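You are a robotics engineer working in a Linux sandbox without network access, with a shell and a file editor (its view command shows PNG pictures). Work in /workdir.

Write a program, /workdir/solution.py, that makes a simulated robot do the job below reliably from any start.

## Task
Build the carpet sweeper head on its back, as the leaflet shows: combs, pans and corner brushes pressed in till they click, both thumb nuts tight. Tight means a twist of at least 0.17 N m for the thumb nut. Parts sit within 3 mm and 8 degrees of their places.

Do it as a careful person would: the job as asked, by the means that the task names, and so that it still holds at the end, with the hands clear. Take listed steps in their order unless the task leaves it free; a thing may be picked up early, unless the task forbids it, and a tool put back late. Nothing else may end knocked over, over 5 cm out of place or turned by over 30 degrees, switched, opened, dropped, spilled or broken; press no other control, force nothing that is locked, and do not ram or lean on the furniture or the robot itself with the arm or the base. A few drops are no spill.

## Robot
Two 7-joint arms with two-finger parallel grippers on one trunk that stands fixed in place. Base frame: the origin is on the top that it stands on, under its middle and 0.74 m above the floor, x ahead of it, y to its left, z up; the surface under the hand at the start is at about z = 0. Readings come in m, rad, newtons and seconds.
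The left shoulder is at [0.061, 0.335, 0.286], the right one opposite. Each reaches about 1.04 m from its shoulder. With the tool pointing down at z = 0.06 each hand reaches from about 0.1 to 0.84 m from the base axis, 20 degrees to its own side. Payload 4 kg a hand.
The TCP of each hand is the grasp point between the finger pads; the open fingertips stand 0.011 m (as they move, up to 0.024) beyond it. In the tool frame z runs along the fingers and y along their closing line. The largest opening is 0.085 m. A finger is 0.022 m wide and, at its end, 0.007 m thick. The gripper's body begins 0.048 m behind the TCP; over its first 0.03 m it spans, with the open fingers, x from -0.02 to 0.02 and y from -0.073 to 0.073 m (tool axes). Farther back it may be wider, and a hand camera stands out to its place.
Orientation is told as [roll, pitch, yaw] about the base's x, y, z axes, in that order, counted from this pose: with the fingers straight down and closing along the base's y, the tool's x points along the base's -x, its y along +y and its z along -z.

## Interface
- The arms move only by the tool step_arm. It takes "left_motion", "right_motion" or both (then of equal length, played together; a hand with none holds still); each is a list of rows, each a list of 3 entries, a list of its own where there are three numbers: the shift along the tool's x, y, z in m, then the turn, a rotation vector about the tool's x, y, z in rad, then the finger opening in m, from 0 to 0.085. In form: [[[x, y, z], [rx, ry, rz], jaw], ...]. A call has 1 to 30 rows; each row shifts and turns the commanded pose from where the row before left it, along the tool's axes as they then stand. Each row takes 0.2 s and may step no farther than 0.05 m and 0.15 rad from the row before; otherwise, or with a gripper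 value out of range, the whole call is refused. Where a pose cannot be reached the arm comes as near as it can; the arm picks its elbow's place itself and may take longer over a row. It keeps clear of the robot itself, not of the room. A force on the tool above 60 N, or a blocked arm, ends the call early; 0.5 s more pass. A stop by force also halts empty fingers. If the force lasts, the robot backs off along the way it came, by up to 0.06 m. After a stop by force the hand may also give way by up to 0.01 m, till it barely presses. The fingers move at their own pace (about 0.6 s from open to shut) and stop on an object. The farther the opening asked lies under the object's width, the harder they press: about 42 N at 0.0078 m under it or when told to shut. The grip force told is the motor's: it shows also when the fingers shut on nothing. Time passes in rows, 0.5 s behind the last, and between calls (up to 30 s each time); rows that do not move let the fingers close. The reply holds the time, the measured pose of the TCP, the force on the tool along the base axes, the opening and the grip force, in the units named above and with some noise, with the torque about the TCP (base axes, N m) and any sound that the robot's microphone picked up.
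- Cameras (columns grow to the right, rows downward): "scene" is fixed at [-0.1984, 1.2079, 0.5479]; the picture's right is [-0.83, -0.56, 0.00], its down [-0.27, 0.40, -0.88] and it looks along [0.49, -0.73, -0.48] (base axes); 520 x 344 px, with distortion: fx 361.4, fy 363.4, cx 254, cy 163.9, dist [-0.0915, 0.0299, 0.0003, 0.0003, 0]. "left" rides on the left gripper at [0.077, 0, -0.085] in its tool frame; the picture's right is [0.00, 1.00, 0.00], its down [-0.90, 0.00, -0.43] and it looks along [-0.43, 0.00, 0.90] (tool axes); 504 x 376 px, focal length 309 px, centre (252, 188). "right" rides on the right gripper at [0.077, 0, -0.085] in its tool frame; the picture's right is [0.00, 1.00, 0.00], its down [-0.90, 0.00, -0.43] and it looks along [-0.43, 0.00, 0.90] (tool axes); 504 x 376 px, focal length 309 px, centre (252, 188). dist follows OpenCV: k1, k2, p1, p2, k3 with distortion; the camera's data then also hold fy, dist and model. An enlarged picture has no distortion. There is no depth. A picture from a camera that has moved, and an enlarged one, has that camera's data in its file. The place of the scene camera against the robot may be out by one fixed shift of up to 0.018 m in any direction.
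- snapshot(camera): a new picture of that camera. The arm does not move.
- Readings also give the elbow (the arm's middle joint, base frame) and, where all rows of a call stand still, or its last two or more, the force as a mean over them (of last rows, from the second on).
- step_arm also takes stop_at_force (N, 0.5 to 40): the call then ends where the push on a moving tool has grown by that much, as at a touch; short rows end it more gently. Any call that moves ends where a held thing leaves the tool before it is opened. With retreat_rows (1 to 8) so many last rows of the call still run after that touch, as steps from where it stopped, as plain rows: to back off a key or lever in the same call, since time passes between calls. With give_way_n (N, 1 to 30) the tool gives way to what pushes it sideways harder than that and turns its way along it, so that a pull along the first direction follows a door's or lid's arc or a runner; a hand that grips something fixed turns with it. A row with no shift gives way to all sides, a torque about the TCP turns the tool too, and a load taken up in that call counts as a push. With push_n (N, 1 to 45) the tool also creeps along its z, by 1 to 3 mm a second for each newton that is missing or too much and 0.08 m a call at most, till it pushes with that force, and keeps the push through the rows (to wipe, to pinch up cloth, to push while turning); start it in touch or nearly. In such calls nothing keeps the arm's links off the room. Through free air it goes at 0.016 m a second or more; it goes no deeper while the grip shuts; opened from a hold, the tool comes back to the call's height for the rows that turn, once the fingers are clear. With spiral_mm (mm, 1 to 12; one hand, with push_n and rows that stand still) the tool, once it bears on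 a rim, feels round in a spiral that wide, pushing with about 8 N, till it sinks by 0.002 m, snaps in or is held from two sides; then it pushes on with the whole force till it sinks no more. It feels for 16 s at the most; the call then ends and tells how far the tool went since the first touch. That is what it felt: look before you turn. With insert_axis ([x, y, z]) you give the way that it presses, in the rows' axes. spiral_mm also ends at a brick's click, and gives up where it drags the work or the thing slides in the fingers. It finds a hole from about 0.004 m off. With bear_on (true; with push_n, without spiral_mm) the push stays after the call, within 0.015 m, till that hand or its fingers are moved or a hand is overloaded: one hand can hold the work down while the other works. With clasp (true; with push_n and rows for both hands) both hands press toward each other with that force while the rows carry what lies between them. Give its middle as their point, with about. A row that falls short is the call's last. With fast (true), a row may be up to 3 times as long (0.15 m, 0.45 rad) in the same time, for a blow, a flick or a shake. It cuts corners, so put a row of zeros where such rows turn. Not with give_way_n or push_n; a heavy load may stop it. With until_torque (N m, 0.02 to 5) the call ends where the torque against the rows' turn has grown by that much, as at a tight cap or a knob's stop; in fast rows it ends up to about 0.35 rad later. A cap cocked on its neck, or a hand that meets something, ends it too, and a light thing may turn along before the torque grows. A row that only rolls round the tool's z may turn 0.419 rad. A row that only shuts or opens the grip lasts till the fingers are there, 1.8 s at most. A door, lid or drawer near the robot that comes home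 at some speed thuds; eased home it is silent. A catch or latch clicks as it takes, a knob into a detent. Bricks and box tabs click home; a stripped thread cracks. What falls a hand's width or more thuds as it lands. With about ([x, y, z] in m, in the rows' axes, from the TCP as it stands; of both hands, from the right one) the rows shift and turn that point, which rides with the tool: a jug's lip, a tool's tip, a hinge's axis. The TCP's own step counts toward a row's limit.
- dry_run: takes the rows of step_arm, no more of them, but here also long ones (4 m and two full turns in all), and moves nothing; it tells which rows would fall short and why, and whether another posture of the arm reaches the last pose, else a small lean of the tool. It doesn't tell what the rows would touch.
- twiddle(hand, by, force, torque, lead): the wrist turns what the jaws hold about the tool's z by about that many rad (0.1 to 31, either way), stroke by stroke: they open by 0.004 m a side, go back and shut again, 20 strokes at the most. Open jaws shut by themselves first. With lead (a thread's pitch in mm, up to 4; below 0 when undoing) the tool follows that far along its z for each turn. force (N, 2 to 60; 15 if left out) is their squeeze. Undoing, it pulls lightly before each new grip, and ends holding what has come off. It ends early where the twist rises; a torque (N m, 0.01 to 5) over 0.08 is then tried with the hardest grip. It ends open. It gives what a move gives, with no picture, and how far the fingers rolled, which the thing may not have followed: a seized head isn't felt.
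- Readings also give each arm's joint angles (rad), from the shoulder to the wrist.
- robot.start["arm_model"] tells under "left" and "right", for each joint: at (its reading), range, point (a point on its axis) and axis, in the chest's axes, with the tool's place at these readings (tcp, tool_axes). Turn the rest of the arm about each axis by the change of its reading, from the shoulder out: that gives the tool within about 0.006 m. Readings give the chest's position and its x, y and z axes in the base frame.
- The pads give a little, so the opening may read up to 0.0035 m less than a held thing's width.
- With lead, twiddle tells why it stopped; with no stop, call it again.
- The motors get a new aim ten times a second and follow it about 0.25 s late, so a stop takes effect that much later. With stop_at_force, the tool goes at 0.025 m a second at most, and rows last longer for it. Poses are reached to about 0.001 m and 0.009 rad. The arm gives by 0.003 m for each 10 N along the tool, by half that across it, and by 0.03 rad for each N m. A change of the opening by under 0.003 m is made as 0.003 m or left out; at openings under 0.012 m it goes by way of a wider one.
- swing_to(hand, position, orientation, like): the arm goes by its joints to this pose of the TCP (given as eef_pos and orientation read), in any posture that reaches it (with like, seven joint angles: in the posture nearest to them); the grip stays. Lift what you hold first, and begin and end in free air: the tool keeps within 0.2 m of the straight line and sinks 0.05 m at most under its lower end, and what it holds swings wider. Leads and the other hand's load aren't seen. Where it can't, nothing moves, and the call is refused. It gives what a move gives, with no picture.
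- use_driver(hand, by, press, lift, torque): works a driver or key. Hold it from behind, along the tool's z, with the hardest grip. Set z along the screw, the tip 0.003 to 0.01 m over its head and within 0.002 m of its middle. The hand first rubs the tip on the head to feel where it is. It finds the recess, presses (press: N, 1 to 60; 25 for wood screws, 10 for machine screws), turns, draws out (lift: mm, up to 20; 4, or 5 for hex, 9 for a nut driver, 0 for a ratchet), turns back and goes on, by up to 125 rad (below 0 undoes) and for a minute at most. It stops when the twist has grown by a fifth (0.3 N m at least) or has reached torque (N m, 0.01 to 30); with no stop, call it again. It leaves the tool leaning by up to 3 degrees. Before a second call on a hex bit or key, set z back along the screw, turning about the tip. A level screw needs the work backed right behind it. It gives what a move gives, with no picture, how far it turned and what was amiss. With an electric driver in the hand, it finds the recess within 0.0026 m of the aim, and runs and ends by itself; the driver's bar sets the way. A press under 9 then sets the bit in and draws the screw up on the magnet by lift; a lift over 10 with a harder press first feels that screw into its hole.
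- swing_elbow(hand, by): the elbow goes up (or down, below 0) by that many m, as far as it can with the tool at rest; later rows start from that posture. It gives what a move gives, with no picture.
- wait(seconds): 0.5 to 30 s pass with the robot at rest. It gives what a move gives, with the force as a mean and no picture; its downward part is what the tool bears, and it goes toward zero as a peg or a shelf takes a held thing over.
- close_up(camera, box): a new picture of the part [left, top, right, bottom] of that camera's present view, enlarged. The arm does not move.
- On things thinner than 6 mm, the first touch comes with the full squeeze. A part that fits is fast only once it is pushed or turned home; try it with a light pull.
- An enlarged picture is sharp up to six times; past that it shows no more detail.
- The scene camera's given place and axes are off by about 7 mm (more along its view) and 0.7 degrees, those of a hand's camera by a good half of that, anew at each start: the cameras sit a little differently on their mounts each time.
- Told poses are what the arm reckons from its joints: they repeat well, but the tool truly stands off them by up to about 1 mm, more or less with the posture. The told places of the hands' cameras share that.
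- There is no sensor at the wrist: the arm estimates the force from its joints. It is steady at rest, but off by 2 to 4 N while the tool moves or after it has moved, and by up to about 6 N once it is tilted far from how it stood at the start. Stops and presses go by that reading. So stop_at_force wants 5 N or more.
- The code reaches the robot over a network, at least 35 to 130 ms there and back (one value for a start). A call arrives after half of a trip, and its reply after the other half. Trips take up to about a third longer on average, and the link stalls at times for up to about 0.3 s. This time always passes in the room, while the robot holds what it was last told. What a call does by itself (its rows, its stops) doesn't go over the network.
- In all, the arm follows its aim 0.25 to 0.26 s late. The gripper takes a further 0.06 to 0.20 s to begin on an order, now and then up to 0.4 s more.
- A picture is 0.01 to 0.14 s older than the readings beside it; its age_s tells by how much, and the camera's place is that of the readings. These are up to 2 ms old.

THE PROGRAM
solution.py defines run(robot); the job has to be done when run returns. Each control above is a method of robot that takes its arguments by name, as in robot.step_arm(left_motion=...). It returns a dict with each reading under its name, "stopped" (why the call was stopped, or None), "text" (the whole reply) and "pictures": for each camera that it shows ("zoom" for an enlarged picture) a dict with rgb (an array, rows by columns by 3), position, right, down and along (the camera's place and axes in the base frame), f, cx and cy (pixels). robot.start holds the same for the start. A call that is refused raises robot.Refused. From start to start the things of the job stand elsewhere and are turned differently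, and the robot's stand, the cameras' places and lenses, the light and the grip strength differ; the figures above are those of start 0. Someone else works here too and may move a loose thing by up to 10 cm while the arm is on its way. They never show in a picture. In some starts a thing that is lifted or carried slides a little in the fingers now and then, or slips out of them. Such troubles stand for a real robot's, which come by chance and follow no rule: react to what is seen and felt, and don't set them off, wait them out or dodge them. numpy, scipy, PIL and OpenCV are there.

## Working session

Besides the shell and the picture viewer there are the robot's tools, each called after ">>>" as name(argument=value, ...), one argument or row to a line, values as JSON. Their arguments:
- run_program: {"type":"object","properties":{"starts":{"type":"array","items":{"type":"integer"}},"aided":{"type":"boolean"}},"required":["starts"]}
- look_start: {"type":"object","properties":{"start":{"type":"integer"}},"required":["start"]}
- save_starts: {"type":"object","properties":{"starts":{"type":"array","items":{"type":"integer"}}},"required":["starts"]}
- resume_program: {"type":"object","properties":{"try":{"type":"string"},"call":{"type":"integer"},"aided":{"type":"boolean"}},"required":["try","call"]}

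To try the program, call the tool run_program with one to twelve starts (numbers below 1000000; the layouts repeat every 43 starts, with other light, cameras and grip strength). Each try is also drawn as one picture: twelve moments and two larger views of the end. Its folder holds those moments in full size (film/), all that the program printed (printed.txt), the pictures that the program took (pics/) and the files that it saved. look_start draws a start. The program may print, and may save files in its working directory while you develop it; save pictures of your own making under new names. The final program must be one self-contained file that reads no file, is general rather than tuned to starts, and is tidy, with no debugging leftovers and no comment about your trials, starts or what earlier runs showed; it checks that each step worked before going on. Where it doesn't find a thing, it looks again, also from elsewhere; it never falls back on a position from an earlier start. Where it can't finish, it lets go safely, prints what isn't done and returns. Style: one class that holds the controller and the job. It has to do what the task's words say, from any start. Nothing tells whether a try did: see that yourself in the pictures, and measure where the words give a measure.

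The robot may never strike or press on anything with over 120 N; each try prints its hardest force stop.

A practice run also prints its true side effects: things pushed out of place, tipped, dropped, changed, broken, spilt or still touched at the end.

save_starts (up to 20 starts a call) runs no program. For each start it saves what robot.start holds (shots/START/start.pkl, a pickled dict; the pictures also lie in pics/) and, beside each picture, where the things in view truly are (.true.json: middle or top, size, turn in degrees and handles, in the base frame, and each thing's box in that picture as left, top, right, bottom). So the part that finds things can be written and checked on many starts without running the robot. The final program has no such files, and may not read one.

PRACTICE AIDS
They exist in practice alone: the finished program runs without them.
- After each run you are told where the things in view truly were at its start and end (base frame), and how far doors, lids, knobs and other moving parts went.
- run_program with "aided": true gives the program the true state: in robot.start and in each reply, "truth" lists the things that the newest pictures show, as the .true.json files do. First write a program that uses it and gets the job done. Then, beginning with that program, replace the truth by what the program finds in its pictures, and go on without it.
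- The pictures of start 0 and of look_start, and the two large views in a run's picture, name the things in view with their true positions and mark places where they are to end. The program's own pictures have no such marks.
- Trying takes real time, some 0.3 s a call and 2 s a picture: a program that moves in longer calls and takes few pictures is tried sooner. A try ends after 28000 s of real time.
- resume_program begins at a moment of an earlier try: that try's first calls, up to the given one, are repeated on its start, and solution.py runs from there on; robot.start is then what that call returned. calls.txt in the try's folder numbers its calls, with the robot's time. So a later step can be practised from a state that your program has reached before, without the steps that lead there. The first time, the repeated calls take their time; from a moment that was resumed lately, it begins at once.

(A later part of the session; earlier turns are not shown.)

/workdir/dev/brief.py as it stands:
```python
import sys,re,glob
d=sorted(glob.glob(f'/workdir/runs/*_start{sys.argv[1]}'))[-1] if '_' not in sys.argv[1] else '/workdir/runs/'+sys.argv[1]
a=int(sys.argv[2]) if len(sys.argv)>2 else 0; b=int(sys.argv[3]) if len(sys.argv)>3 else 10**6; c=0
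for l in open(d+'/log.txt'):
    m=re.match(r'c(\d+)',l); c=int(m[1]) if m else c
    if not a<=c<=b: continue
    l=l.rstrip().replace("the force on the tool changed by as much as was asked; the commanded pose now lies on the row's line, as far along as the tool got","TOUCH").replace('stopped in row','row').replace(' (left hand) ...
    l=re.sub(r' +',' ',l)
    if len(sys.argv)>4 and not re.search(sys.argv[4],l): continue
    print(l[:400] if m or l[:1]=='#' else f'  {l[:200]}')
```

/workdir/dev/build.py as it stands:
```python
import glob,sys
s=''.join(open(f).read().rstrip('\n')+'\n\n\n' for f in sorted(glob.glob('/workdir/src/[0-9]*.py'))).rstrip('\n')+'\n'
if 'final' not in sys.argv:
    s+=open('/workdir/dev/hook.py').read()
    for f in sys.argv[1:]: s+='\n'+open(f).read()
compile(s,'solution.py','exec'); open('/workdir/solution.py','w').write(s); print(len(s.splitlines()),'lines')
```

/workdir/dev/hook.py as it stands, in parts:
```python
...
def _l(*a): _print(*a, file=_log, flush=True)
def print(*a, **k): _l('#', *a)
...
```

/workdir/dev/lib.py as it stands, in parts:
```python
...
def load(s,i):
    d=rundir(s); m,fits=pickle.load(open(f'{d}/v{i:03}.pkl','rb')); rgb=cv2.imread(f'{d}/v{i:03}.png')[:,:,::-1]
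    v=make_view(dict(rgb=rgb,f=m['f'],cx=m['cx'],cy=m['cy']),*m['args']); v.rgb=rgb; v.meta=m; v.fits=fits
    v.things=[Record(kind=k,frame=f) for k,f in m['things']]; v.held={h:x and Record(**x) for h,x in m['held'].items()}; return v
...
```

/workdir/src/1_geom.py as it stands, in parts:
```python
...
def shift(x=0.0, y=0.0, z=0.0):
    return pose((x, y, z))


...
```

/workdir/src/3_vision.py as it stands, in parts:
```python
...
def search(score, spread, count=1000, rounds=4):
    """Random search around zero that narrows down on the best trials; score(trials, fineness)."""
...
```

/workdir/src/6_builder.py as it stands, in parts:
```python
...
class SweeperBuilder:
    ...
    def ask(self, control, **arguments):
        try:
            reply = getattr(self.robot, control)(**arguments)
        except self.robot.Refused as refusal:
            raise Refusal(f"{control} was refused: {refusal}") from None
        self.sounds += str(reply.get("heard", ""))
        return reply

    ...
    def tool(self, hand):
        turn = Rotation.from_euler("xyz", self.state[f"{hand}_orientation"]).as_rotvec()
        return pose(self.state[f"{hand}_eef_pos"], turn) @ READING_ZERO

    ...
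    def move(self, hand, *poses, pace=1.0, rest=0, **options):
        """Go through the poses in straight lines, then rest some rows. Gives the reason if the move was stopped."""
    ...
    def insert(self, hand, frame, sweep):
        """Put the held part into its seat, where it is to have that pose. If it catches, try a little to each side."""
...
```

```bash
cd /workdir; grep -n "^c49[5-9]\|^c5[0-9][0-9] \|^#" runs/024_start16/log.txt | sed -n 14,125p | cut -d: -f2- | cut -c1-230
```

```text
#    lower nut True [-1.6  0.5  5.4]
c495 view 87 take/grip/_lk
c496 t940 l  n4 [ 305.1 -335.8   56.3] F [0.4, -1.0, -0.4] o23.9 g50 
c498 t945 l insert/take_aim/travel n17 [351.4  83.9 178.8] F [0.7, -0.7, 0.7] o23.9 g50 
c499 view 88 insert/take_aim/_lk
c500 t949 l insert/take_aim n7 [309.6  42.8  91.1] F [-0.4, -0.4, 1.0] o23.9 g50 
c501 view 89 insert/take_aim/_lk
c503 t950 l _lw/lower/settle n2 [309.5  43.6  90.6] F [0.0, -0.5, 0.9] o23.9 g50 
c504 t952 l _lw/lower/settle n2 [309.5  44.4  91.3] F [-0.4, -0.3, 1.1] o23.9 g50 
c505 t953 l _lw/lower/touch_down n3 [309.4  44.4  91.2] F [-0.5, -0.31, 1.05] o23.9 g49 
c506 t955 l lower/touch_down/feel n9 [309.9  43.9  85.4] F [0.8, -0.2, 2.2] o23.9 g50 stopped in row 6 (left hand): the force on the tool changed by as much as was asked; the commanded pose now lies on the row's line, as far along
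c507 t956 l lower/touch_down/bear n4 [309.9  43.9  85.4] F [0.5, 0.36, 4.09] o23.9 g50 
c508 t961 l _lw/lower/start_thread n20 [310.6  44.5  85.2] F [0.55, -0.5, 4.22] o23.2 g50 
#    lower nut True [0.9 0.1 5.9]
c509 t962 l insert/tighten/set_jaw n2 [310.5  44.7  85.2] F [0.46, -0.08, 0.52] o29.9 g0 
c510 t964 l insert/tighten n2 [310.5  44.7  85.2] F [0.51, -0.08, 0.38] o29.9 g0 
c511 t966 l insert/tighten n0 [310.5  44.7  85.1] F [0.5, -0.43, 0.69] o0.0 g38 fingers rolled: 0.0 | strokes: 0 | stopped: the jaws are shut, and hold nothing
c512 t967 l insert/tighten/settle n2 [310.9  44.5  80.5] F [0.6, 0.3, 0.6] o29.9 g0 
c513 t968 l insert/tighten/settle n2 [310.4  44.4  80.5] F [1.6, 0.6, 0.7] o29.9 g1 
c514 t969 l insert/tighten/settle n2 [310.4  44.4  80.6] F [0.4, 0.6, 0.7] o29.9 g0 
c515 t970 l insert/tighten/settle n2 [310.4  44.4  80.6] F [0.2, 0.3, 0.7] o29.9 g0 
c516 t971 l insert/tighten/settle n2 [310.4  44.4  80.6] F [0.4, 0.3, 0.8] o29.9 g0 
c517 t972 l insert/tighten/settle n2 [310.3  45.1  80.7] F [0.6, -0.1, 0.2] o29.9 g0 
c518 t974 l twist/shut/set_jaw n2 [310.2  45.3  80.9] F [0.02, 0.66, 0.78] o5.5 g48 
# Trouble: the fingers did not shut on the nut.
c519 t975 l withdraw/set_jaw n2 [310.5  45.3  80.3] F [-0.23, 0.17, 0.4] o12.9 g0 
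c520 t977 l withdraw n4 [310.3  45.3 125.8] F [-1.2, 0.5, 0.0] o12.9 g0 
c522 t982 l sweep/look_at/travel n14 [297.4  28.  372.3] F [1.1, 0.3, 0.7] o85.1 g0 
c523 view 90 sweep/look_at/_lk
c525 t985 l examine/look_at/travel n12 [ 351.  -157.5  173. ] F [1.0, -1.4, 0.9] o85.1 g0 
c526 view 91 examine/look_at/_lk
c528 t992 l examine/look_at/travel n26 [ 365.4 -128.8  173.8] F [0.4, -0.5, 0.4] o85.1 g0 
c529 view 92 examine/look_at/_lk
c531 t999 l look_at/park/travel n30 [340.  644.6 410.7] F [-0.1, -2.1, -1.4] o85.1 g0 
c532 t1000 l look_at/park/travel n6 [188.8 707.2 419.6] F [1.0, -0.4, 0.3] o85.1 g0 
c534 t1007 r examine/look_at/travel n30 [ 409.9 -198.4  391. ] F [0.6, 0.4, 0.3] o85.1 g0 
c535 t1011 r examine/look_at/travel n15 [ 307.6 -106.6  184.6] F [1.4, 0.1, 0.6] o85.1 g0 
c536 view 93 examine/look_at/_lk
#    EXAM nut views 91 [ 350. -166.   25.] -> [ 355. -169.    5.] q0.96
# FOUND nut v90-93 table zrow [0. 0. 1.] ([-0.0, -1.0, 0.0], 0.005, 180)
c538 t1021 r take/park/travel n30 [ 405.6 -506.9  401.2] F [1.2, 0.7, 2.5] o85.1 g0 
c539 t1025 r take/park/travel n15 [ 186.  -706.6  420.2] F [0.5, 0.6, 2.3] o85.1 g0 
c541 t1032 l take/travel n30 [466.9 -52.5 393.2] F [0.0, -0.3, 1.1] o85.1 g0 
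c542 t1036 l take/travel n11 [ 357.3 -169.2  145.4] F [0.2, -0.5, 1.0] o85.1 g0 
c543 view 94 take/_lk
c545 t1038 l take/stand_off n5 [ 354.4 -169.7   66.2] F [0.42, -0.72, 0.81] o30.8 g0 
c546 view 95 take/_lk
c547 t1039 l take/grip/settle n2 [ 353.2 -168.9   66.2] F [1.0, -0.2, -0.1] o30.8 g0 
c548 t1042 l take/grip/feel n9 [ 353.1 -168.4   26.3] F [0.2, -0.4, 2.1] o30.8 g0 
c549 t1043 l take/grip/settle n2 [ 352.9 -168.8   27.4] F [-0.2, -1.1, 2.3] o30.8 g0 
c550 t1044 l grip/shut/set_jaw n2 [ 352.8 -168.8   27.3] F [-0.14, -0.98, 2.16] o24.4 g50 
c551 view 96 take/grip/_lk
c552 t1046 l  n4 [ 352.8 -168.9   57.7] F [0.7, -0.8, -0.4] o24.4 g50 
c554 t1051 l insert/take_aim/travel n21 [349.9  83.  178.4] F [-1.5, -0.4, 0.1] o24.4 g50 
c555 view 97 insert/take_aim/_lk
c556 t1054 l insert/take_aim n7 [311.5  41.1  91.8] F [-0.2, -0.8, -0.5] o24.4 g50 
c557 view 98 insert/take_aim/_lk
c559 t1056 l _lw/lower/settle n2 [311.4  41.9  92.1] F [0.3, -1.3, -0.2] o24.4 g50 
c560 t1057 l _lw/lower/settle n2 [312.3  42.6  92.8] F [1.3, -1.2, -0.3] o24.4 g50 
c561 t1058 l _lw/lower/settle n2 [311.4  42.   91.7] F [0.9, -1.2, -0.6] o24.4 g50 
c562 t1059 l _lw/lower/settle n2 [311.5  42.1  92.7] F [0.8, -1.1, -0.7] o24.4 g50 
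c563 t1060 l _lw/lower/settle n2 [311.4  42.1  92.3] F [0.0, 0.5, -0.3] o24.4 g50 
c564 t1061 l _lw/lower/settle n2 [311.6  42.1  92.1] F [0.2, 0.1, -0.2] o24.4 g50 
c565 t1062 l _lw/lower/touch_down n3 [311.5  42.1  91.9] F [0.09, 0.07, -0.15] o24.4 g50 
c566 t1065 l lower/touch_down/feel n9 [311.1  41.2  79. ] F [-0.4, -0.2, 0.4] o24.4 g49 stopped in row 9 (left hand): the force on the tool changed by as much as was asked; the commanded pose now lies on the row's line, as far alo
c567 t1066 l lower/touch_down/bear n4 [311.1  41.6  79. ] F [-0.51, -0.73, 2.92] o24.4 g50 
#    lower nut False [-0.3 -0.4 -1.2]
c569 t1068 l insert/take_aim/travel n6 [351.6  81.9 178.8] F [0.1, -0.7, 1.6] o24.4 g50 
c570 view 99 insert/take_aim/_lk
c571 t1072 l insert/take_aim n7 [311.4  41.6  91.2] F [-0.4, 1.0, 1.2] o24.4 g50 
c572 view 100 insert/take_aim/_lk
c574 t1073 l _lw/lower/settle n2 [311.8  42.3  92.5] F [-0.6, 0.6, 0.2] o24.4 g50 
c575 t1074 l _lw/lower/settle n2 [311.8  42.2  92.4] F [-0.9, 0.2, 0.5] o24.4 g50 
c576 t1075 l _lw/lower/settle n2 [310.7  42.2  92.1] F [0.1, 0.1, 0.5] o24.4 g50 
c577 t1076 l _lw/lower/settle n2 [311.7  42.5  92.2] F [0.0, -0.2, 0.4] o24.4 g50 
c578 t1077 l _lw/lower/settle n2 [310.6  42.1  91.9] F [0.2, -0.3, 0.4] o24.4 g50 
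c579 t1078 l _lw/lower/settle n2 [311.1  42.2  91.9] F [-0.1, -0.7, 0.1] o24.4 g50 
c580 t1079 l _lw/lower/touch_down n3 [311.4  42.2  91.9] F [-0.1, -0.49, -0.22] o24.4 g50 
c581 t1081 l lower/touch_down/feel n9 [311.7  41.7  87.3] F [-0.4, -0.5, 1.0] o24.4 g50 stopped in row 5 (left hand): the force on the tool changed by as much as was asked; the commanded pose now lies on the row's line, as far alo
c582 t1082 l lower/touch_down/bear n4 [311.5  41.5  87. ] F [-0.77, -0.52, 2.74] o24.4 g50 
c583 t1087 l _lw/lower/start_thread n20 [312.6  44.8  78.7] F [-1.34, 0.89, 3.03] o24.4 g49 
#    lower nut True [ 1.4  2.5 -1.5]
c584 t1088 l insert/tighten/set_jaw n2 [312.   44.8  77.2] F [-0.8, 0.1, 1.03] o29.9 g0 
c585 t1090 l insert/tighten n2 [312.4  44.8  80.4] F [-0.6, 0.2, -0.3] o29.9 g0 
c586 t1152 l insert/tighten n0 [312.2  44.2  81.5] F [0.07, 0.65, 0.45] o36.1 g0 fingers rolled: 15.708 | strokes: 6
c587 t1153 l insert/tighten/set_jaw n2 [312.1  44.2  81.4] F [0.14, 0.78, 0.49] o29.9 g0 
c588 t1154 l insert/tighten n2 [312.1  44.2  81.4] F [0.12, 0.78, 0.44] o29.9 g0 
c589 t1225 l insert/tighten n0 [311.8  45.5  82.1] F [0.93, -0.4, -0.17] o35.2 g0 fingers rolled: 15.708 | strokes: 6
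c590 t1226 l insert/tighten/set_jaw n2 [311.8  45.5  82. ] F [0.85, -0.52, -0.26] o29.9 g0 
c591 t1227 l insert/tighten n2 [311.8  45.5  82.1] F [0.88, -0.53, -0.28] o29.9 g0 
c592 t1297 l insert/tighten n0 [310.8  45.2  82.2] F [0.2, 0.73, 1.01] o35.2 g0 fingers rolled: 15.708 | strokes: 6
c593 t1299 l insert/tighten/set_jaw n2 [310.8  45.2  82.2] F [0.3, 0.55, 0.92] o29.9 g0 
c594 t1300 l insert/tighten n2 [310.8  45.2  82.2] F [0.31, 0.56, 0.94] o29.9 g0 
c595 t1370 l insert/tighten n0 [310.1  47.3  85.1] F [-0.19, -2.37, 2.61] o34.7 g0 fingers rolled: 15.708 | strokes: 6
c596 t1371 l insert/tighten/set_jaw n2 [310.1  47.3  85.1] F [-0.18, -2.41, 2.49] o29.7 g0 
c597 t1372 l insert/tighten n2 [310.1  47.3  85.1] F [-0.2, -2.4, 2.47] o29.7 g0 
c598 t1374 l insert/tighten n0 [311.   47.6  86. ] F [-0.09, -0.89, 2.62] o0.0 g41 fingers rolled: 0.0 | strokes: 0 | stopped: the jaws are shut, and hold nothing
c599 t1380 l insert/tighten/settle n25 [309.1  46.9  85.1] F [-3.8, 1.9, 10.8] o30.4 g2 
# Trouble: the fingers did not shut on the nut.
#    EXAM nut views 102 [340.  73.  25.] -> [349.  98.  22.] q-0.16
#    EXAM nut views 105 [233. 180.  25.] -> [264. 182.  12.] q-0.43
#    EXAM nut views 112 [287.  61.  25.] -> [300.  44.  59.] q0.19
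#    EXAM nut views 116 [303.  24.  25.] -> [301.  45.  59.] q0.79
# FOUND nut v101-118 housing zrow [-0. -0.  1.] ([1.0, 1.0, 2.0], 0.057, 180)
# Trouble: the left hand fell short.
#    EXAM nut views 123 [292.  54.  25.] -> [291.  49.  58.] q0.91
# FOUND nut v122-125 housing zrow [-0. -0.  1.] ([1.0, -2.0, 1.0], 0.057, 180)
# Trouble: the fingers did not shut on the nut.
#    EXAM nut views 130 [279.  56.  25.] -> [277.  52.  58.] q0.91
# FOUND nut v129-132 housing zrow [-0. -0.  1.] ([1.0, -1.0, 1.0], 0.057, 180)
# Trouble: the fingers did not shut on the nut.
#    EXAM nut views 137 [267.  66.  25.] -> [266.  63.  58.] q0.92
```

```bash
cd /workdir; cat > /tmp/t2.py <<'E'
import sys; sys.path.insert(0,'/workdir/dev')
from lib import *
for i in [80,81,82,83,84,85,86,87,88,89,90,93,94,96,98,100,101,116]:
    m,_=pickle.load(open(f'/workdir/runs/024_start16/v{i:03}.pkl','rb'))
    print(i,m['who'],[ {k:t[k] for k in t if k in('centre','tilt','turn','yaw')} for t in m['truth'] if t['name']=='thumb nut'])
print([t for t in m['truth'] if t['name']=='thumb nut'])
E
python3 /tmp/t2.py; python3 dev/brief.py 024_start16 462 496 | cut -c1-200; cat dev/crop.py
```

```text
80 take/_lk [{'centre': [0.307, -0.334, 0.005], 'yaw': -67.0, 'tilt': 0}, {'centre': [0.437, -0.25, 0.005], 'yaw': -63.0, 'tilt': 0}]
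81 take/grip/_lk [{'centre': [0.307, -0.334, 0.005], 'yaw': -67.0, 'tilt': 0}, {'centre': [0.437, -0.25, 0.005], 'yaw': -63.0, 'tilt': 0}]
82 insert/take_aim/_lk [{'centre': [0.307, -0.334, 0.005], 'yaw': -67.0, 'tilt': 0}, {'centre': [0.242, 0.202, 0.156], 'yaw': 166.0, 'tilt': 0}]
83 insert/take_aim/_lk [{'centre': [0.307, -0.334, 0.005], 'yaw': -67.0, 'tilt': 0}, {'centre': [0.279, 0.241, 0.069], 'yaw': 166.0, 'tilt': 0}]
84 tighten/confirm/_lk [{'centre': [0.307, -0.334, 0.005], 'yaw': -67.0, 'tilt': 0}, {'centre': [0.281, 0.241, 0.057], 'yaw': 164.0, 'tilt': 0}]
85 take/_lk [{'centre': [0.307, -0.334, 0.005], 'yaw': -67.0, 'tilt': 0}, {'centre': [0.281, 0.241, 0.057], 'yaw': 164.0, 'tilt': 0}]
86 take/_lk [{'centre': [0.307, -0.334, 0.005], 'yaw': -67.0, 'tilt': 0}, {'centre': [0.281, 0.241, 0.057], 'yaw': 164.0, 'tilt': 0}]
87 take/grip/_lk [{'centre': [0.307, -0.334, 0.005], 'yaw': -66.0, 'tilt': 0}, {'centre': [0.281, 0.241, 0.057], 'yaw': 164.0, 'tilt': 0}]
88 insert/take_aim/_lk [{'centre': [0.353, 0.085, 0.159], 'yaw': -22.0, 'tilt': 1}, {'centre': [0.281, 0.241, 0.057], 'yaw': 164.0, 'tilt': 0}]
89 insert/take_aim/_lk [{'centre': [0.311, 0.043, 0.071], 'yaw': -22.0, 'tilt': 0}, {'centre': [0.281, 0.241, 0.057], 'yaw': 164.0, 'tilt': 0}]
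90 sweep/look_at/_lk [{'centre': [0.355, -0.168, 0.005], 'yaw': -73.0, 'tilt': 180}, {'centre': [0.282, 0.24, 0.057], 'yaw': 164.0, 'tilt': 0}]
93 examine/look_at/_lk [{'centre': [0.355, -0.168, 0.005], 'yaw': -73.0, 'tilt': 180}, {'centre': [0.282, 0.24, 0.057], 'yaw': 164.0, 'tilt': 0}]
94 take/_lk [{'centre': [0.355, -0.168, 0.005], 'yaw': -73.0, 'tilt': 180}, {'centre': [0.282, 0.24, 0.057], 'yaw': 164.0, 'tilt': 0}]
96 take/grip/_lk [{'centre': [0.355, -0.168, 0.005], 'yaw': -73.0, 'tilt': 180}, {'centre': [0.282, 0.24, 0.057], 'yaw': 164.0, 'tilt': 0}]
98 insert/take_aim/_lk [{'centre': [0.313, 0.043, 0.07], 'yaw': -3.0, 'tilt': 179}, {'centre': [0.282, 0.24, 0.057], 'yaw': 164.0, 'tilt': 0}]
100 insert/take_aim/_lk [{'centre': [0.313, 0.043, 0.07], 'yaw': -4.0, 'tilt': 179}, {'centre': [0.282, 0.241, 0.057], 'yaw': 164.0, 'tilt': 0}]
101 sweep/look_at/_lk [{'centre': [0.3, 0.044, 0.057], 'yaw': -147.0, 'tilt': 180}, {'centre': [0.28, 0.244, 0.057], 'yaw': 161.0, 'tilt': 0}]
116 examine/look_at/_lk [{'centre': [0.3, 0.044, 0.057], 'yaw': -147.0, 'tilt': 180}, {'centre': [0.28, 0.244, 0.057], 'yaw': 161.0, 'tilt': 0}]
[{'name': 'thumb nut', 'centre': [0.3, 0.044, 0.057], 'size': [0.025, 0.025, 0.01], 'yaw': -147.0, 'tilt': 180, 'foot_top_z': [0.052, 0.063]}, {'name': 'thumb nut', 'centre': [0.28, 0.244, 0.057], 'size': [0.025, 0.025, 0.01], 'yaw': 161.0, 'tilt': 0, 'foot_top_z': [0.052, 0.063]}]
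c462 t766 r insert/tighten n0 [279.8 242.8 81.3] F [0.19, -0.19, 1.01] o35.2 g0 fingers rolled: 14.835 | strokes: 6
c463 t767 r insert/tighten/set_jaw n2 [279.8 242.8 81.3] F [0.23, -0.11, 0.94] o29.9 g0
c464 t768 r insert/tighten n2 [279.8 242.8 81.3] F [0.23, -0.1, 0.94] o29.9 g0
c465 t837 r insert/tighten n0 [279.3 241. 80.5] F [0.23, -0.11, 0.44] o35.2 g0 fingers rolled: 12.566 | strokes: 5
c466 t838 r insert/tighten/set_jaw n2 [279.3 241. 80.5] F [0.04, -0.31, 0.97] o29.9 g0
c467 t839 r insert/tighten n2 [279.3 241. 80.5] F [0.05, -0.3, 0.97] o29.9 g0
c468 t891 r insert/tighten n0 [280.8 240.8 79.2] F [0.81, 0.21, 1.46] o35.7 g0 fingers rolled: 6.964 | strokes: 5 | stopped: the twist at the wrist rose to the torque asked for
c469 t892 r insert/tighten/settle n2 [280.8 240.9 80.2] F [0.9, 0.3, 1.5] o30.4 g0
c470 t893 r twist/shut/set_jaw n2 [280.8 240.9 80.2] F [0.87, 0.31, 1.74] o24.8 g50
c471 t895 r tighten/twist/bear n4 [280.8 240.8 80.2] F [-0.32, -1.84, 7.82] o24.8 g50
c472 t900 r insert/tighten/twist n29 [281.2 241.4 79.3] F [-0.6, 0.8, 1.5] o23.2 g50 row 17: the torque grew by the amount asked
c473 t902 r tighten/twist/bear n4 [281.2 241.4 79.3] F [-0.48, 0.85, 0.61] o23.2 g50
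c474 t903 r tighten/release/set_jaw n2 [281.2 241.4 79.2] F [-0.58, 1.07, 0.32] o29.9 g0
c475 t905 r tighten/release/back_off n5 [280. 241.3 124. ] F [-0.2, 0.4, 0.8] o29.9 g0
c476 t906 r tighten/confirm/back_off n3 [279.6 240.9 183.3] F [0.1, 0.0, 1.2] o85.1 g0
c477 view 84 tighten/confirm/_lk
   fit housing mask q0.90 [2.1 0.3 1.3] [ 0. 0.1 -0.1]
   fit housing q0.94 [-0.6 -0.3 -0.3] [ 0. -0. -0.1]
   fit housing mask q0.90 [2.1 0.3 1.3] [ 0. 0.1 -0.1]
   fit housing q0.94 [-0.6 -0.3 -0.3] [ 0. -0. -0.1]
   fit nut q1.00 [-0.4 0.4 -0.1] [ 0. 0.1 -0. ]
c479 t915 r take/park/travel n30 [ 467.4 -540.4 404.3] F [-1.4, -0.2, 1.8] o85.1 g0
c480 t918 r take/park/travel n12 [ 186.2 -706.8 420.2] F [1.2, 0.1, 3.6] o85.1 g0
c481 dry travel/clear_path/in_reach left hand would fall short: row 13, 14, 15 (row 13: the arm would meet the other arm; short by 0.028 m and 0.017 rad; another posture of the arm reaches the last po
c482 dry travel/clear_path/in_reach left hand would fall short: row 14, 15, 16 (row 14: the arm would meet the other arm; short by 0.029 m and 0.017 rad; another posture of the arm reaches the last po
c484 t926 l take/travel n30 [511. 3.5 392.4] F [-0.9, 0.5, -0.9] o84.9 g0
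c485 t929 l take/travel n15 [ 305.8 -329. 139.3] F [0.4, 0.1, 0.4] o84.9 g0
c486 view 85 take/_lk
   fit nut mask q1.00 [-1.9 -2.4 -0.3] [-0. 0. 0.]
   fit nut q0.99 [ 0.6 0.2 -0. ] [-0. 0. 0.]
   fit nut mask q1.00 [-1.9 -2.4 -0.3] [-0. 0. -0.]
   fit nut q0.99 [ 0.6 0.2 -0. ] [-0. 0. 0.]
c488 t931 l take/stand_off n5 [ 306.8 -335.4 66.3] F [-0.29, -0.47, -0.25] o30.4 g0
c489 view 86 take/_lk
   fit nut mask q0.74 [-1.6 0.3 -0.6] [-0. 0. 0.]
   fit nut q0.98 [0.9 0.1 0.3] [-0. 0. -0.]
   fit nut mask q0.76 [-1.6 0.3 -0.6] [-0. 0. -0.]
   fit nut q0.98 [0.9 0.1 0.3] [-0. 0. -0.]
c490 t933 l take/grip/settle n2 [ 305.9 -336.6 66.5] F [0.2, 0.3, 0.6] o30.4 g0
c491 t934 l take/grip/settle n2 [ 305.8 -335.9 66.5] F [0.1, 0.2, 0.9] o30.4 g0
c492 t936 l take/grip/feel n9 [ 306.3 -335.8 26.1] F [-0.7, -1.3, 1.1] o30.4 g0
c493 t937 l take/grip/settle n2 [ 305.7 -336. 26.2] F [0.2, -1.6, 0.4] o30.4 g0
c494 t939 l grip/shut/set_jaw n2 [ 305.6 -336.1 26.3] F [-0.17, -1.61, 0.25] o23.9 g49
c495 view 87 take/grip/_lk
   fit nut q0.98 [-0.3 -0. -0.3] [ 0. -0.1 -0. ]
c496 t940 l n4 [ 305.1 -335.8 56.3] F [0.4, -1.0, -0.4] o23.9 g50
import sys; sys.path.insert(0,'/workdir/dev')
from lib import *
# crop.py start kind halfwidth scale cols ids
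s,kind,h,k,cols=sys.argv[1],sys.argv[2],int(sys.argv[3]),float(sys.argv[4]),int(sys.argv[5]); ims=[]
for a in sys.argv[6:]:
  r=a.rstrip('r').split('-')
  for i in range(int(r[0]),int(r[-1])+1):
    v=load(s,i); f=[x for x in v.fits if x[0]==kind]
    c=project(v,f[-1][1][:3,3]) if f else np.array([252,188]); x0=int(np.clip(c[0]-h,0,504-2*h)); y0=int(np.clip(c[1]-h,0,376-2*h))
    im=cv2.resize(np.clip((v.rgb[y0:y0+2*h,x0:x0+2*h,::-1]/255.)**.7*290,0,255).astype('u1'),None,fx=k,fy=k,interpolation=cv2.INTER_CUBIC)
    if not a.endswith('r'):
      for kd,F,q,px in v.fits:
        for p in np.round((px-[x0,y0]+.5)*k-.5).astype(int):
            if (p>=0).all() and (p<len(im)-1).all(): im[p[1]:p[1]+2,p[0]:p[0]+2]=(255,255,0) if kd!=kind else (255,0,255)
    cv2.putText(im,f"{i} {v.meta['who'][:12]}",(2,12),0,.45,(255,255,255),1); ims.append(im)
mont(ims,cols)
```

```bash
cd /workdir; python3 dev/crop.py 024_start16 nut 50 3 4 85r 86r 87r 89r 94r 95r 96r 98r
```

```text
(no output)
```

View /workdir/v/a.png

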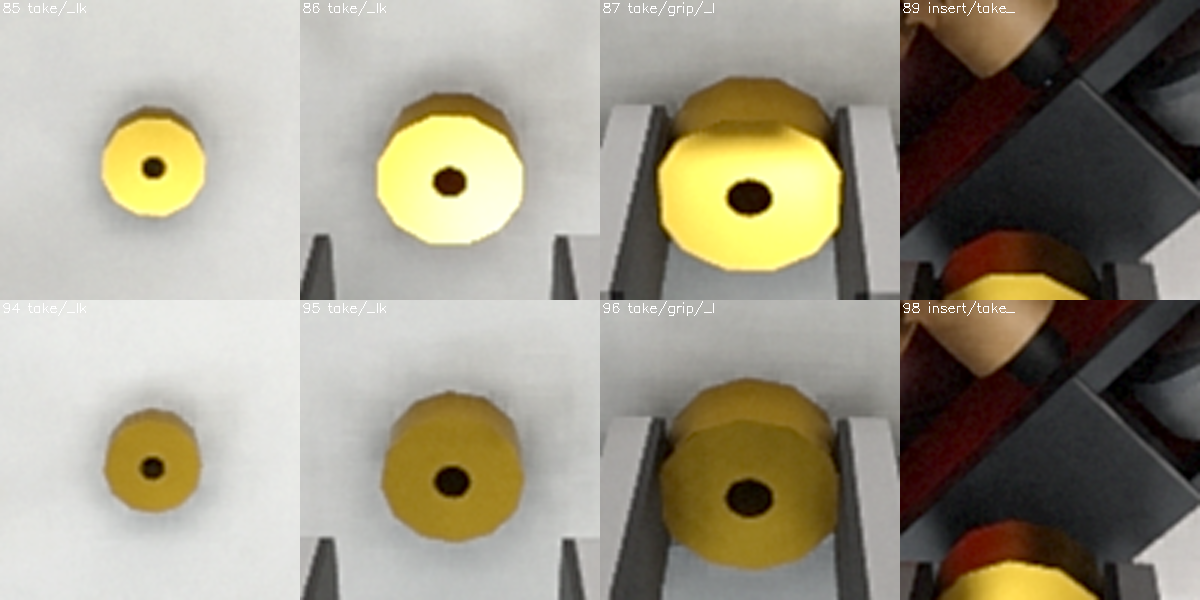

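```bash
cd /workdir; cat > dev/nuts.py <<'E'
import sys,glob,re
for r in sys.argv[1:]:
  for d in sorted(glob.glob(f'/workdir/runs/{r}_start*')):
    L=open(d+'/log.txt').read().split('\n')
    P=lambda l:[float(x) for x in re.search(r'\[(.*?)\]',l)[1].split()]
    for i,l in enumerate(L):
        if l.startswith('#    lower nut'):
            j=i-1
            while 'touch_down n' not in L[j]: j-=1
            e=P(l); seat=[a-b for a,b in zip(P(L[i-1]),e)]
            o=f"{d[-11:]:>11} {L[i-1].split()[0]} {L[i-1].split()[2]} "
            for x in L[j:i]:
                n=re.search(r' n(\d+)',x)[1]; p=P(x); o+=f" n{n}({p[0]-seat[0]:.1f},{p[1]-seat[1]:.1f},{p[2]-seat[2]:.1f})" if 'bear' not in x else ''
            o+=' o'+re.search(r' o(\S+)',L[j])[1]+'>'+re.search(r' o(\S+)',L[i-1])[1]+' '+l.split()[3]
            for x in L[i+1:i+40]:
                if 'view' in x or x.startswith('# T'): o+=' '+x[2:40]*x.startswith('# T'); break
                m=re.search(r'rolled: (\S+)',x)
                if m: p=P(x); o+=f' | {float(m[1]):.0f}({p[0]-seat[0]:.0f},{p[1]-seat[1]:.0f},{p[2]-seat[2]:.1f})'
                m=re.search(r'twist n\d+.*row (\d+)',x)
                if m: o+=f' T{m[1]}'
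            print(o)
E
python3 dev/nuts.py 019 024
```

```text
/019_start0 c484 l  n3(0.2,0.3,11.9) n9(-0.4,0.1,5.4) n4(-0.4,-0.1,5.4) o24.8>24.8 True | 18(0,-0,2.3) | 16(-1,-0,-0.8) | 4(-0,0,-1.9) 
/019_start0 c555 l  n3(-0.1,-0.2,12.3) n9(0.1,0.0,6.0) n4(0.1,-0.2,5.9) o23.1>23.1 True | 18(1,2,4.4) | 16(0,1,2.3) | 4(0,1,1.0) 
019_start10 c444 l  n3(-0.2,-0.2,11.8) n9(-0.1,-0.3,5.8) n4(-0.2,-0.3,5.7) o24.4>24.4 True | 18(1,1,2.9) | 16(3,2,1.6) | 3(3,2,1.3) 
019_start10 c476 r  n3(0.0,0.0,12.2) n9(-0.3,0.0,5.4) n22(-0.4,0.5,4.9) o24.8>23.3 True | 15(-1,0,2.1) | 16(-0,1,0.9) | 2(0,1,0.8) 
019_start11 c486 l  n3(-0.2,0.3,12.5) n9(-0.2,-0.5,5.3) n4(-0.3,-0.4,5.2) o23.3>23.3 True | 18(1,1,3.1) | 16(2,1,0.4) | 3(2,1,-0.2) 
019_start11 c521 r  n3(0.1,-0.2,12.2) n9(0.2,-0.2,6.3) n22(-1.4,-0.2,5.9) o24.5>23.3 True | 15(-1,-2,4.0) | 16(-1,-2,2.0) | 4(-2,-2,1.2) 
019_start13 c514 l  n3(0.3,-0.2,12.0) n9(0.7,0.2,6.0) n5(0.6,-0.2,6.0) o25.0>25.0 True | 18(-0,-1,5.5) | 15(-1,-1,3.6) 
019_start13 c552 l  n3(0.1,-0.1,12.1) n9(0.4,-0.2,5.7) n4(0.1,-0.7,5.7) o23.0>23.0 True | 18(-3,2,3.9) | 13(-3,3,2.3) | 6(-5,4,2.4) 
/019_start2 c454 l  n3(0.4,0.1,12.2) n9(0.2,-0.1,4.7) n4(-0.1,0.1,4.7) o23.2>23.2 True | 18(3,2,2.9) | 16(3,2,0.8) | 3(3,2,-0.2) 
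/019_start2 c515 r  n3(-0.2,0.3,12.2) n9(0.0,0.0,5.6) n22(2.9,0.5,5.1) o23.2>23.2 True | 14(0,-0,2.4) | 16(-1,-0,-0.4) | 5(-2,-1,-1.1) 
019_start21 c517 r  n3(-0.1,0.5,11.8) n9(-0.4,-0.1,6.5) n24(-1.7,-0.2,5.5) o24.4>23.2 True | 15(-1,0,3.8) | 16(-3,-1,1.1) | 1(-2,-1,0.5) 
019_start21 c556 l  n3(-0.2,0.1,12.2) n9(0.3,0.2,6.1) n4(0.0,-0.1,6.0) o23.2>23.2 True | 18(1,2,2.1) | 13(2,4,-0.2) | 3(2,4,-1.4) 
024_start12 c502 r  n3(-0.1,0.2,12.0) n9(-0.1,0.1,5.4) n22(-2.6,0.0,5.2) o24.9>24.9 True | 12(-4,0,3.8) | 16(-5,1,2.6) | 6(-6,0,1.5) T7 
024_start12 c543 r  n3(-0.1,0.2,11.9) n9(-0.2,-0.4,6.0) n24(-0.3,-0.2,5.6) o23.2>23.2 True | 15(-1,-2,3.2) | 13(-2,-1,2.1) | 7(-2,-1,1.3) T8 
024_start14 c437 r  n3(0.1,-0.2,12.4) n9(0.4,-0.3,6.2) n20(-1.7,1.1,5.6) o25.0>24.2 True | 13(-1,1,2.6) | 12(-1,1,-1.0) | 9(-2,2,0.1) T8 
024_start14 c484 r  n3(-0.2,0.2,12.4) n9(0.4,0.1,5.1) n22(0.1,-0.4,4.5) o25.0>23.0 True | 16(2,0,2.7) | 12(5,1,1.1) | 6(6,1,-0.7) T5 
024_start15 c459 l  n3(0.4,-0.4,12.4) n9(-0.2,-0.1,6.0) n22(-0.4,1.4,5.4) o23.0>23.0 True | 13(-1,2,2.9) | 12(-1,2,1.2) | 9(-1,3,-0.2) T9 
024_start15 c502 l  n3(-0.1,-0.4,12.4) n9(0.4,0.0,5.4) n24(-1.4,2.2,5.2) o23.0>23.0 True | 13(1,3,4.9) | 13(3,4,5.2) | 5(3,5,4.7) | 3(3,6,2.9) T16 
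024_start16 c459 r  n3(-0.0,0.5,12.1) n9(0.8,0.8,6.0) n24(-1.6,0.5,5.4) o23.2>23.2 True | 15(-1,1,2.5) | 13(-1,-1,1.7) | 7(0,-1,0.4) T17 
024_start16 c508 l  n3(-0.3,0.0,11.9) n9(0.2,-0.5,6.1) n20(0.9,0.1,5.9) o23.9>23.2 True | 0(1,0,5.8) Trouble: the fingers did not shut on t
024_start16 c567 l  n3(0.1,0.1,11.7) n9(-0.3,-0.8,-1.2) o24.4>24.4 False 
024_start16 c583 l  n3(0.2,-0.1,11.7) n9(0.5,-0.6,7.1) n20(1.4,2.5,-1.5) o24.4>24.4 True | 16(1,2,1.3) | 16(1,3,1.9) | 16(-0,3,2.0) | 16(-1,5,4.9) | 0(-0,5,5.8) Trouble: the fingers did not shut on t
024_start17 c543 r  n3(0.3,0.0,12.4) n9(0.2,0.0,5.9) n24(-0.7,-0.4,5.5) o23.9>23.1 True | 11(-3,6,6.0) | 0(-1,8,12.5) Trouble: the right hand was stopped on
024_start17 c694 l  n3(0.0,-0.1,11.6) n9(-0.1,0.2,6.2) n24(-1.4,2.1,6.0) o23.1>23.1 True | 10(-0,2,3.6) | 12(0,3,2.1) | 12(0,4,0.5) T19 
024_start18 c484 r  n3(-0.0,0.2,11.6) n9(-0.0,0.5,6.4) n22(-0.6,0.1,5.8) o24.8>24.5 True | 12(0,1,4.7) | 13(-3,-1,3.1) | 10(-2,-1,1.1) T8 
024_start18 c532 l  n3(0.1,0.1,11.8) n9(-0.1,0.0,6.4) n22(-1.5,1.6,5.9) o24.8>24.8 True | 10(-1,2,4.4) | 12(-0,4,2.3) | 12(0,6,-0.1) T24 
024_start19 c539 l  n3(-0.2,0.0,12.3) n9(0.1,0.0,5.6) n24(-0.5,2.4,5.1) o24.0>23.2 True | 16(-0,3,1.4) | 13(-0,2,0.3) | 6(-0,4,1.6) T25 
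024_start19 c596 r  n3(0.0,-0.2,13.5) n10(0.1,-0.3,6.7) n20(-2.1,-0.7,6.1) o24.0>23.2 True | 8(-2,-1,4.5) | 8(-2,-3,3.5) | 7(-3,-5,2.9) | 10(-3,-6,1.2) | 2(-3,-6,3.0) T4 
024_start22 c571 l  n3(0.3,0.4,12.4) n9(0.0,-0.4,5.7) n24(0.0,1.0,5.1) o24.8>24.8 True | 16(-1,2,0.1) | 13(-2,2,0.1) | 6(-2,2,2.0) T14 
024_start22 c618 r  n3(0.3,0.3,11.9) n9(0.3,0.3,6.6) n22(-0.1,0.1,6.1) o24.8>24.5 True | 15(-1,-1,2.1) | 13(-1,-0,1.5) | 7(-1,-0,1.3) T3 
/024_start4 c447 r  n3(0.3,0.4,12.3) n9(0.2,0.3,6.3) n22(-0.3,0.5,5.9) o24.9>24.9 True | 8(-1,1,5.1) | 10(-2,0,3.3) | 9(-2,0,1.5) | 7(-3,2,0.1) T17 
/024_start4 c494 r  n3(-0.2,0.2,11.9) n9(-0.4,0.2,6.2) n24(-1.8,-0.4,5.6) o24.9>24.9 True | 14(-0,0,3.3) | 13(-0,-0,1.6) | 7(-1,-2,-0.8) T8 
/024_start5 c478 l  n3(-0.2,-0.4,12.3) n9(0.0,0.0,5.4) n20(0.3,1.4,4.9) o25.0>25.0 True | 16(-0,2,1.0) | 12(1,0,-1.4) | 6(0,1,-0.5) T18 
/024_start5 c536 r  n3(-0.2,0.0,12.0) n9(-0.3,0.2,6.3) n22(-2.7,0.1,5.8) o25.0>25.0 True | 15(-1,-0,4.4) | 13(-1,-1,2.0) | 7(-1,-1,0.8) T17 
/024_start7 c507 l  n3(-0.2,0.4,12.0) n9(-0.1,0.5,5.5) n24(-2.4,2.2,4.8) o24.4>23.2 True | 13(-0,3,3.7) | 13(3,6,1.7) | 8(4,7,-2.4) T20 
/024_start7 c569 r  n3(0.5,0.2,12.0) n9(0.6,0.5,5.8) n20(0.9,0.8,5.3) o24.8>24.8 True | 12(1,0,3.2) | 13(1,-1,3.4) | 10(2,-2,2.7) T14 
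```

```bash
cd /workdir; python3 dev/brief.py 024_start17 536 660 'tighten|twist|^#|lower|finish' | cut -c1-330; cat > dev/tru.py <<'E'
import sys,pickle
# tru.py RUN name views
for a in sys.argv[3:]:
  r=a.split('-')
  for i in range(int(r[0]),int(r[-1])+1):
    m,_=pickle.load(open(f'/workdir/runs/{sys.argv[1]}/v{i:03}.pkl','rb'))
    print(i,m['who'][:24],*[f"{t['name'][-6:]}{[round(x*1e3) for x in t['centre']]}y{t['yaw']:.0f}t{t.get('tilt')}" for t in m['truth'] if any(n in t['name'] for n in sys.argv[2].split(','))])
E
python3 dev/tru.py 024_start17 nut,housing 97 98 99 102 105 106 109 112 113 116 119 120
```

```text
c536 t852 r _lw/lower/settle n2 [273.8 169.2 91.2] F [-1.5, -0.1, 1.2] o23.9 g56
c537 t853 r _lw/lower/settle n2 [274.4 168.4 90.5] F [-2.0, -0.3, 1.1] o23.9 g55
c538 t854 r _lw/lower/settle n2 [273.6 169.2 90.2] F [-1.5, -0.4, 1.4] o23.9 g56
c539 t855 r _lw/lower/settle n2 [274.6 169. 91.3] F [-2.6, -0.5, 0.4] o23.9 g56
c540 t856 r _lw/lower/touch_down n3 [274.4 169. 91.3] F [-2.51, -0.47, 0.37] o23.9 g56
c541 t858 r lower/touch_down/feel n9 [274.3 169. 84.8] F [-1.6, 0.6, 2.6] o23.1 g56 row 7: TOUCH
c542 t860 r lower/touch_down/bear n4 [274.3 169. 84.8] F [-1.72, 0.71, 2.31] o23.1 g56
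c543 t866 r _lw/lower/start_thread n24 [273.4 168.6 84.4] F [-0.55, -0.57, 3.6] o23.1 g56
# lower nut True [-0.7 -0.4 5.5]
c544 t867 r insert/tighten/set_jaw n2 [273.1 168.6 84.2] F [-0.86, -0.42, 2.29] o30.0 g0
c545 t868 r insert/tighten n2 [273.2 168.6 84.3] F [-0.93, -0.42, 2.15] o30.0 g0
c546 t929 r insert/tighten n0 [270.9 174.9 84.9] F [-2.14, -0.92, 0.27] o34.9 g0 fingers rolled: 11.362 | strokes: 4
c547 t930 r insert/tighten/set_jaw n2 [270.9 174.9 84.9] F [-2.25, -0.5, -0.37] o30.0 g0
c548 t931 r insert/tighten n2 [270.9 174.9 84.9] F [-2.23, -0.48, -0.39] o30.0 g0
c549 t952 r insert/tighten n0 [273.5 177. 91.4] F [-2.38, 1.12, -0.77] o0.0 g45 fingers rolled: 0.0 | strokes: 0 | stopped: the grip shut on nothing
c550 t952 r insert/tighten/settle n2 [272.3 179.6 87.6] F [-2.0, -0.6, 9.7] o31.3 g3
c551 t954 r insert/tighten/settle n2 [273.3 178.3 81.3] F [-3.6, -0.5, 7.9] o31.9 g3
c552 t955 r insert/tighten/settle n2 [275.8 176.6 81.3] F [-3.6, -0.9, 8.6] o22.9 g5
c553 t956 r insert/tighten/settle n2 [276.2 176.3 79.3] F [-1.6, -2.4, 1.9] o31.3 g0 row 1: the held thing left the tool
# Trouble: the right hand was stopped on its way.
# EXAM nut views 100 [275. 170. 25.] -> [270. 171. 60.] q0.90
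# FOUND nut v99-102 housing zrow [-0. -0. 1.] ([-1.0, -0.0, -1.0], 0.061, 0)
c569 t1016 r finish_nut/take/travel n29 [271.2 169.8 196.5] F [-1.4, -0.9, 1.6] o84.8 g0
c570 view 103 finish_nut/take/_lk
c572 t1019 r finish_nut/take/stand_off n5 [271. 171.2 121.5] F [-1.74, 0.55, 0.84] o29.6 g0
c573 view 104 finish_nut/take/_lk
c583 t1032 r finish_nut/tighten/set_jaw n2 [271.2 171.1 82.6] F [-3.11, -0.25, 2.08] o30.0 g0
c584 t1033 r finish_nut/tighten n2 [271.2 171.2 82.6] F [-3.07, -0.05, 2.03] o30.0 g0
c585 t1108 r finish_nut/tighten n0 [269.1 170.4 85.2] F [-2.43, -0.34, 2.17] o35.3 g0 fingers rolled: 14.678 | strokes: 6
c586 t1109 r finish_nut/tighten/set_jaw n2 [269.1 170.4 85.1] F [-1.74, 0.0, 1.78] o30.0 g0
c587 t1110 r finish_nut/tighten n2 [269.1 170.4 85.2] F [-1.72, 0.01, 1.79] o30.0 g0
c588 t1147 r finish_nut/tighten n0 [270.7 170.1 89.3] F [-3.97, 0.2, -0.4] o0.0 g45 fingers rolled: 1.815 | strokes: 2 | stopped: the grip shut on nothing
c589 t1148 r finish_nut/tighten/settle n2 [271. 170.1 85.8] F [-2.6, -2.7, 9.8] o30.9 g2
c590 t1149 r finish_nut/tighten/settle n2 [271.3 168.8 84.9] F [-2.9, -6.2, 15.2] o31.3 g4
c591 t1151 r finish_nut/tighten/settle n2 [272. 171.1 84.4] F [-1.5, -6.8, 19.9] o30.0 g9
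c592 t1152 r finish_nut/tighten/settle n2 [271.6 171.1 77.3] F [0.1, -2.1, 8.1] o30.9 g5
c593 t1154 r finish_nut/tighten/settle n2 [271.2 171.9 77.3] F [-1.5, -0.2, 2.6] o30.0 g0 row 1: the held thing left the tool
# Trouble: the right hand was stopped on its way.
# EXAM nut views 107 [276. 170. 25.] -> [271. 172. 58.] q0.93
# FOUND nut v106-109 housing zrow [-0. -0. 1.] ([-1.0, 1.0, 0.0], 0.058, 0)
c609 t1215 r finish_nut/take/travel n30 [272. 171.2 194.5] F [-2.8, 0.6, -0.7] o85.3 g0
c610 view 110 finish_nut/take/_lk
c612 t1218 r finish_nut/take/stand_off n5 [272.9 171.3 119.4] F [-0.55, -0.71, -0.29] o30.0 g0
c613 view 111 finish_nut/take/_lk
c619 t1227 r finish_nut/tighten/set_jaw n2 [272.5 171.1 80.8] F [-0.38, 1.9, 0.97] o30.0 g0
c620 t1228 r finish_nut/tighten n2 [272.5 171.1 80.8] F [-0.46, 1.75, 0.87] o30.0 g0
c621 t1252 r finish_nut/tighten n0 [272.9 171.5 87.2] F [-2.68, 1.19, 2.7] o0.0 g46 fingers rolled: 2.094 | strokes: 2 | stopped: the grip shut on nothing
c622 t1254 r finish_nut/tighten/settle n2 [274.6 172.3 85.8] F [-2.3, -0.9, 10.3] o30.4 g2
c623 t1254 r finish_nut/tighten/settle n2 [275.5 171.6 85.3] F [-0.8, -2.1, 14.8] o30.9 g3
c624 t1256 r finish_nut/tighten/settle n2 [276.4 171. 85. ] F [0.2, -4.3, 20.2] o31.3 g5
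c625 t1256 r finish_nut/tighten/settle n2 [276. 171.3 85.1] F [2.7, -4.6, 23.2] o31.5 g6
c626 t1258 r finish_nut/tighten/settle n2 [275.6 171.5 85.3] F [3.3, -5.3, 26.4] o31.5 g7
c627 t1258 r finish_nut/tighten/settle n2 [275.6 171.6 85.3] F [4.2, -7.0, 30.7] o31.9 g8
# Trouble: the right hand fell short.
# EXAM nut views 114 [279. 162. 25.] -> [273. 164. 58.] q0.94
# FOUND nut v113-116 housing zrow [ 0. -0. 1.] ([-1.0, -0.0, 0.0], 0.058, 0)
c643 t1319 r finish_nut/take/travel n29 [273.9 162.7 194.7] F [-1.5, 1.2, 0.4] o85.3 g0
c644 view 117 finish_nut/take/_lk
c646 t1322 r finish_nut/take/stand_off n5 [275.8 164.4 119.5] F [-1.28, -0.03, 0.66] o30.4 g0
c647 view 118 finish_nut/take/_lk
c654 t1332 r finish_nut/tighten/set_jaw n2 [275.1 163.8 80.3] F [-2.24, -0.06, 1.82] o30.4 g0
c655 t1333 r finish_nut/tighten n2 [275. 163.9 80.4] F [-2.3, 0.03, 1.68] o30.4 g0
c656 t1362 r finish_nut/tighten n0 [275.2 164.1 80.3] F [-2.0, -0.61, 0.21] o37.2 g0 fingers rolled: 4.555 | strokes: 4 | stopped: the twist at the wrist rose to the torque asked for
c657 t1363 r twist/shut/set_jaw n2 [275.2 164.1 80.3] F [-1.99, -0.63, 0.41] o23.1 g56
c658 t1365 r tighten/twist/bear n4 [275.2 164.1 80.3] F [-3.34, -2.77, 7.44] o23.1 g56
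c659 t1367 r finish_nut/tighten/twist n29 [275.2 163.9 80.2] F [-0.8, -1.7, -0.1] o23.1 g56 row 7: the torque grew by the amount asked
c660 t1368 r tighten/twist/bear n4 [275.1 163.9 80.2] F [-1.49, -1.74, 0.43] o23.1 g56
97 insert/take_aim/_lk ousing[288, 268, 30]y-98t0 mb nut[234, 209, 156]y-143t0 mb nut[364, -148, 5]y167t0
98 insert/take_aim/_lk ousing[288, 268, 30]y-98t0 mb nut[273, 169, 69]y-143t1 mb nut[364, -148, 5]y167t0
99 sweep/look_at/_lk ousing[287, 269, 30]y-100t0 mb nut[271, 171, 61]y102t0 mb nut[364, -148, 5]y167t0
102 examine/look_at/_lk ousing[287, 269, 30]y-100t0 mb nut[271, 171, 61]y102t0 mb nut[364, -148, 5]y167t0
105 take/grip/_lk ousing[287, 270, 30]y-100t0 mb nut[271, 171, 61]y102t0 mb nut[364, -148, 5]y167t0
106 sweep/look_at/_lk ousing[288, 270, 30]y-99t0 mb nut[272, 171, 58]y-112t0 mb nut[364, -148, 5]y167t0
109 examine/look_at/_lk ousing[288, 270, 30]y-99t0 mb nut[272, 171, 58]y-112t0 mb nut[364, -148, 5]y167t0
112 take/grip/_lk ousing[288, 270, 30]y-99t0 mb nut[272, 171, 58]y-112t0 mb nut[364, -148, 5]y167t0
113 sweep/look_at/_lk ousing[288, 263, 30]y-98t0 mb nut[274, 164, 58]y122t0 mb nut[364, -148, 5]y167t0
116 examine/look_at/_lk ousing[288, 263, 30]y-98t0 mb nut[274, 164, 58]y122t0 mb nut[364, -148, 5]y167t0
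119 take/grip/_lk ousing[288, 263, 30]y-98t0 mb nut[274, 164, 58]y122t0 mb nut[364, -148, 5]y167t0
120 tighten/confirm/_lk ousing[288, 263, 30]y-98t0 mb nut[274, 164, 57]y-155t0 mb nut[364, -148, 5]y167t0
```

```bash
cd /workdir; cat dev/restore.py; grep -n "step_arm\|twiddle\|snapshot" runs/024_start16/calls.txt | sed -n 1,3p; sed -n 505,514p runs/024_start16/calls.txt | cut -c1-200; cat > /tmp/x1.py <<'E'
def _tr(b,tag):
    r=b.ask('snapshot',camera='left'); cv2.imwrite(f'e_{tag}.png',r['pictures']['left']['rgb'][:,:,::-1])
    _l('#',tag,[(t['name'][-5:],t['centre'],t['yaw'],t['tilt'],t['foot_top_z']) for t in r['truth'] if 'nut' in t['name'] or 'housing' in t['name']])
def _dev(b):
    h='left'; b.jaw[h]=0
    _tr(b,'a'); z=b.tool(h)
    r=b.ask('close_up',camera='left',box=[190,190,320,320]); cv2.imwrite('e_z.png',r['pictures']['zoom']['rgb'][:,:,::-1])
    b.move(h,shift(z=.002)@z,rest=4); _tr(b,'up2')
    b.move(h,shift(z=.004)@z,rest=4); _tr(b,'up4')
    b.move(h,shift(z=.008)@z,rest=4); _tr(b,'up8')
E
python3 dev/build.py /tmp/x1.py
```

```text
def _dev(b):
    S=[s for step in LEAFLET for s in step]; T=[Record(**t) for t in _S['T']]; g=lambda L,i: None if i is None else L[i]
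    for t in T: t.base,t.seat,t.goal=g(T,t.base),g(S,t.seat),g(S,t.goal)
    b.things=T[:_S['n']]; b.held={h:g(T,i) for h,i in _S['held'].items()}; b.jaw=_S['jaw']; b.mount=_S['mount']; b.home=_S['home']; b.housing=T[_S['housing']]
    for png,a,f,cx,cy in _S['overview']:
        b.overview.append(_mv(dict(rgb=cv2.imdecode(np.frombuffer(png,'u1'),1),f=f,cx=cx,cy=cy),*a))
    b.call('wait',seconds=0.5)
    if '_exp' in globals(): _exp(b)
    else: b.survey=lambda:None; b.run()
1:1 1.0 s step_arm
3:3 10.0 s step_arm
6:6 19.3 s step_arm
505 952.8 s step_arm
506 954.6 s step_arm
507 956.1 s step_arm
508 960.9 s step_arm
509 962.5 s step_arm
510 963.6 s step_arm
511 966.0 s twiddle
512 967.0 s step_arm
513 968.0 s step_arm
514 969.1 s step_arm
2077 lines
```

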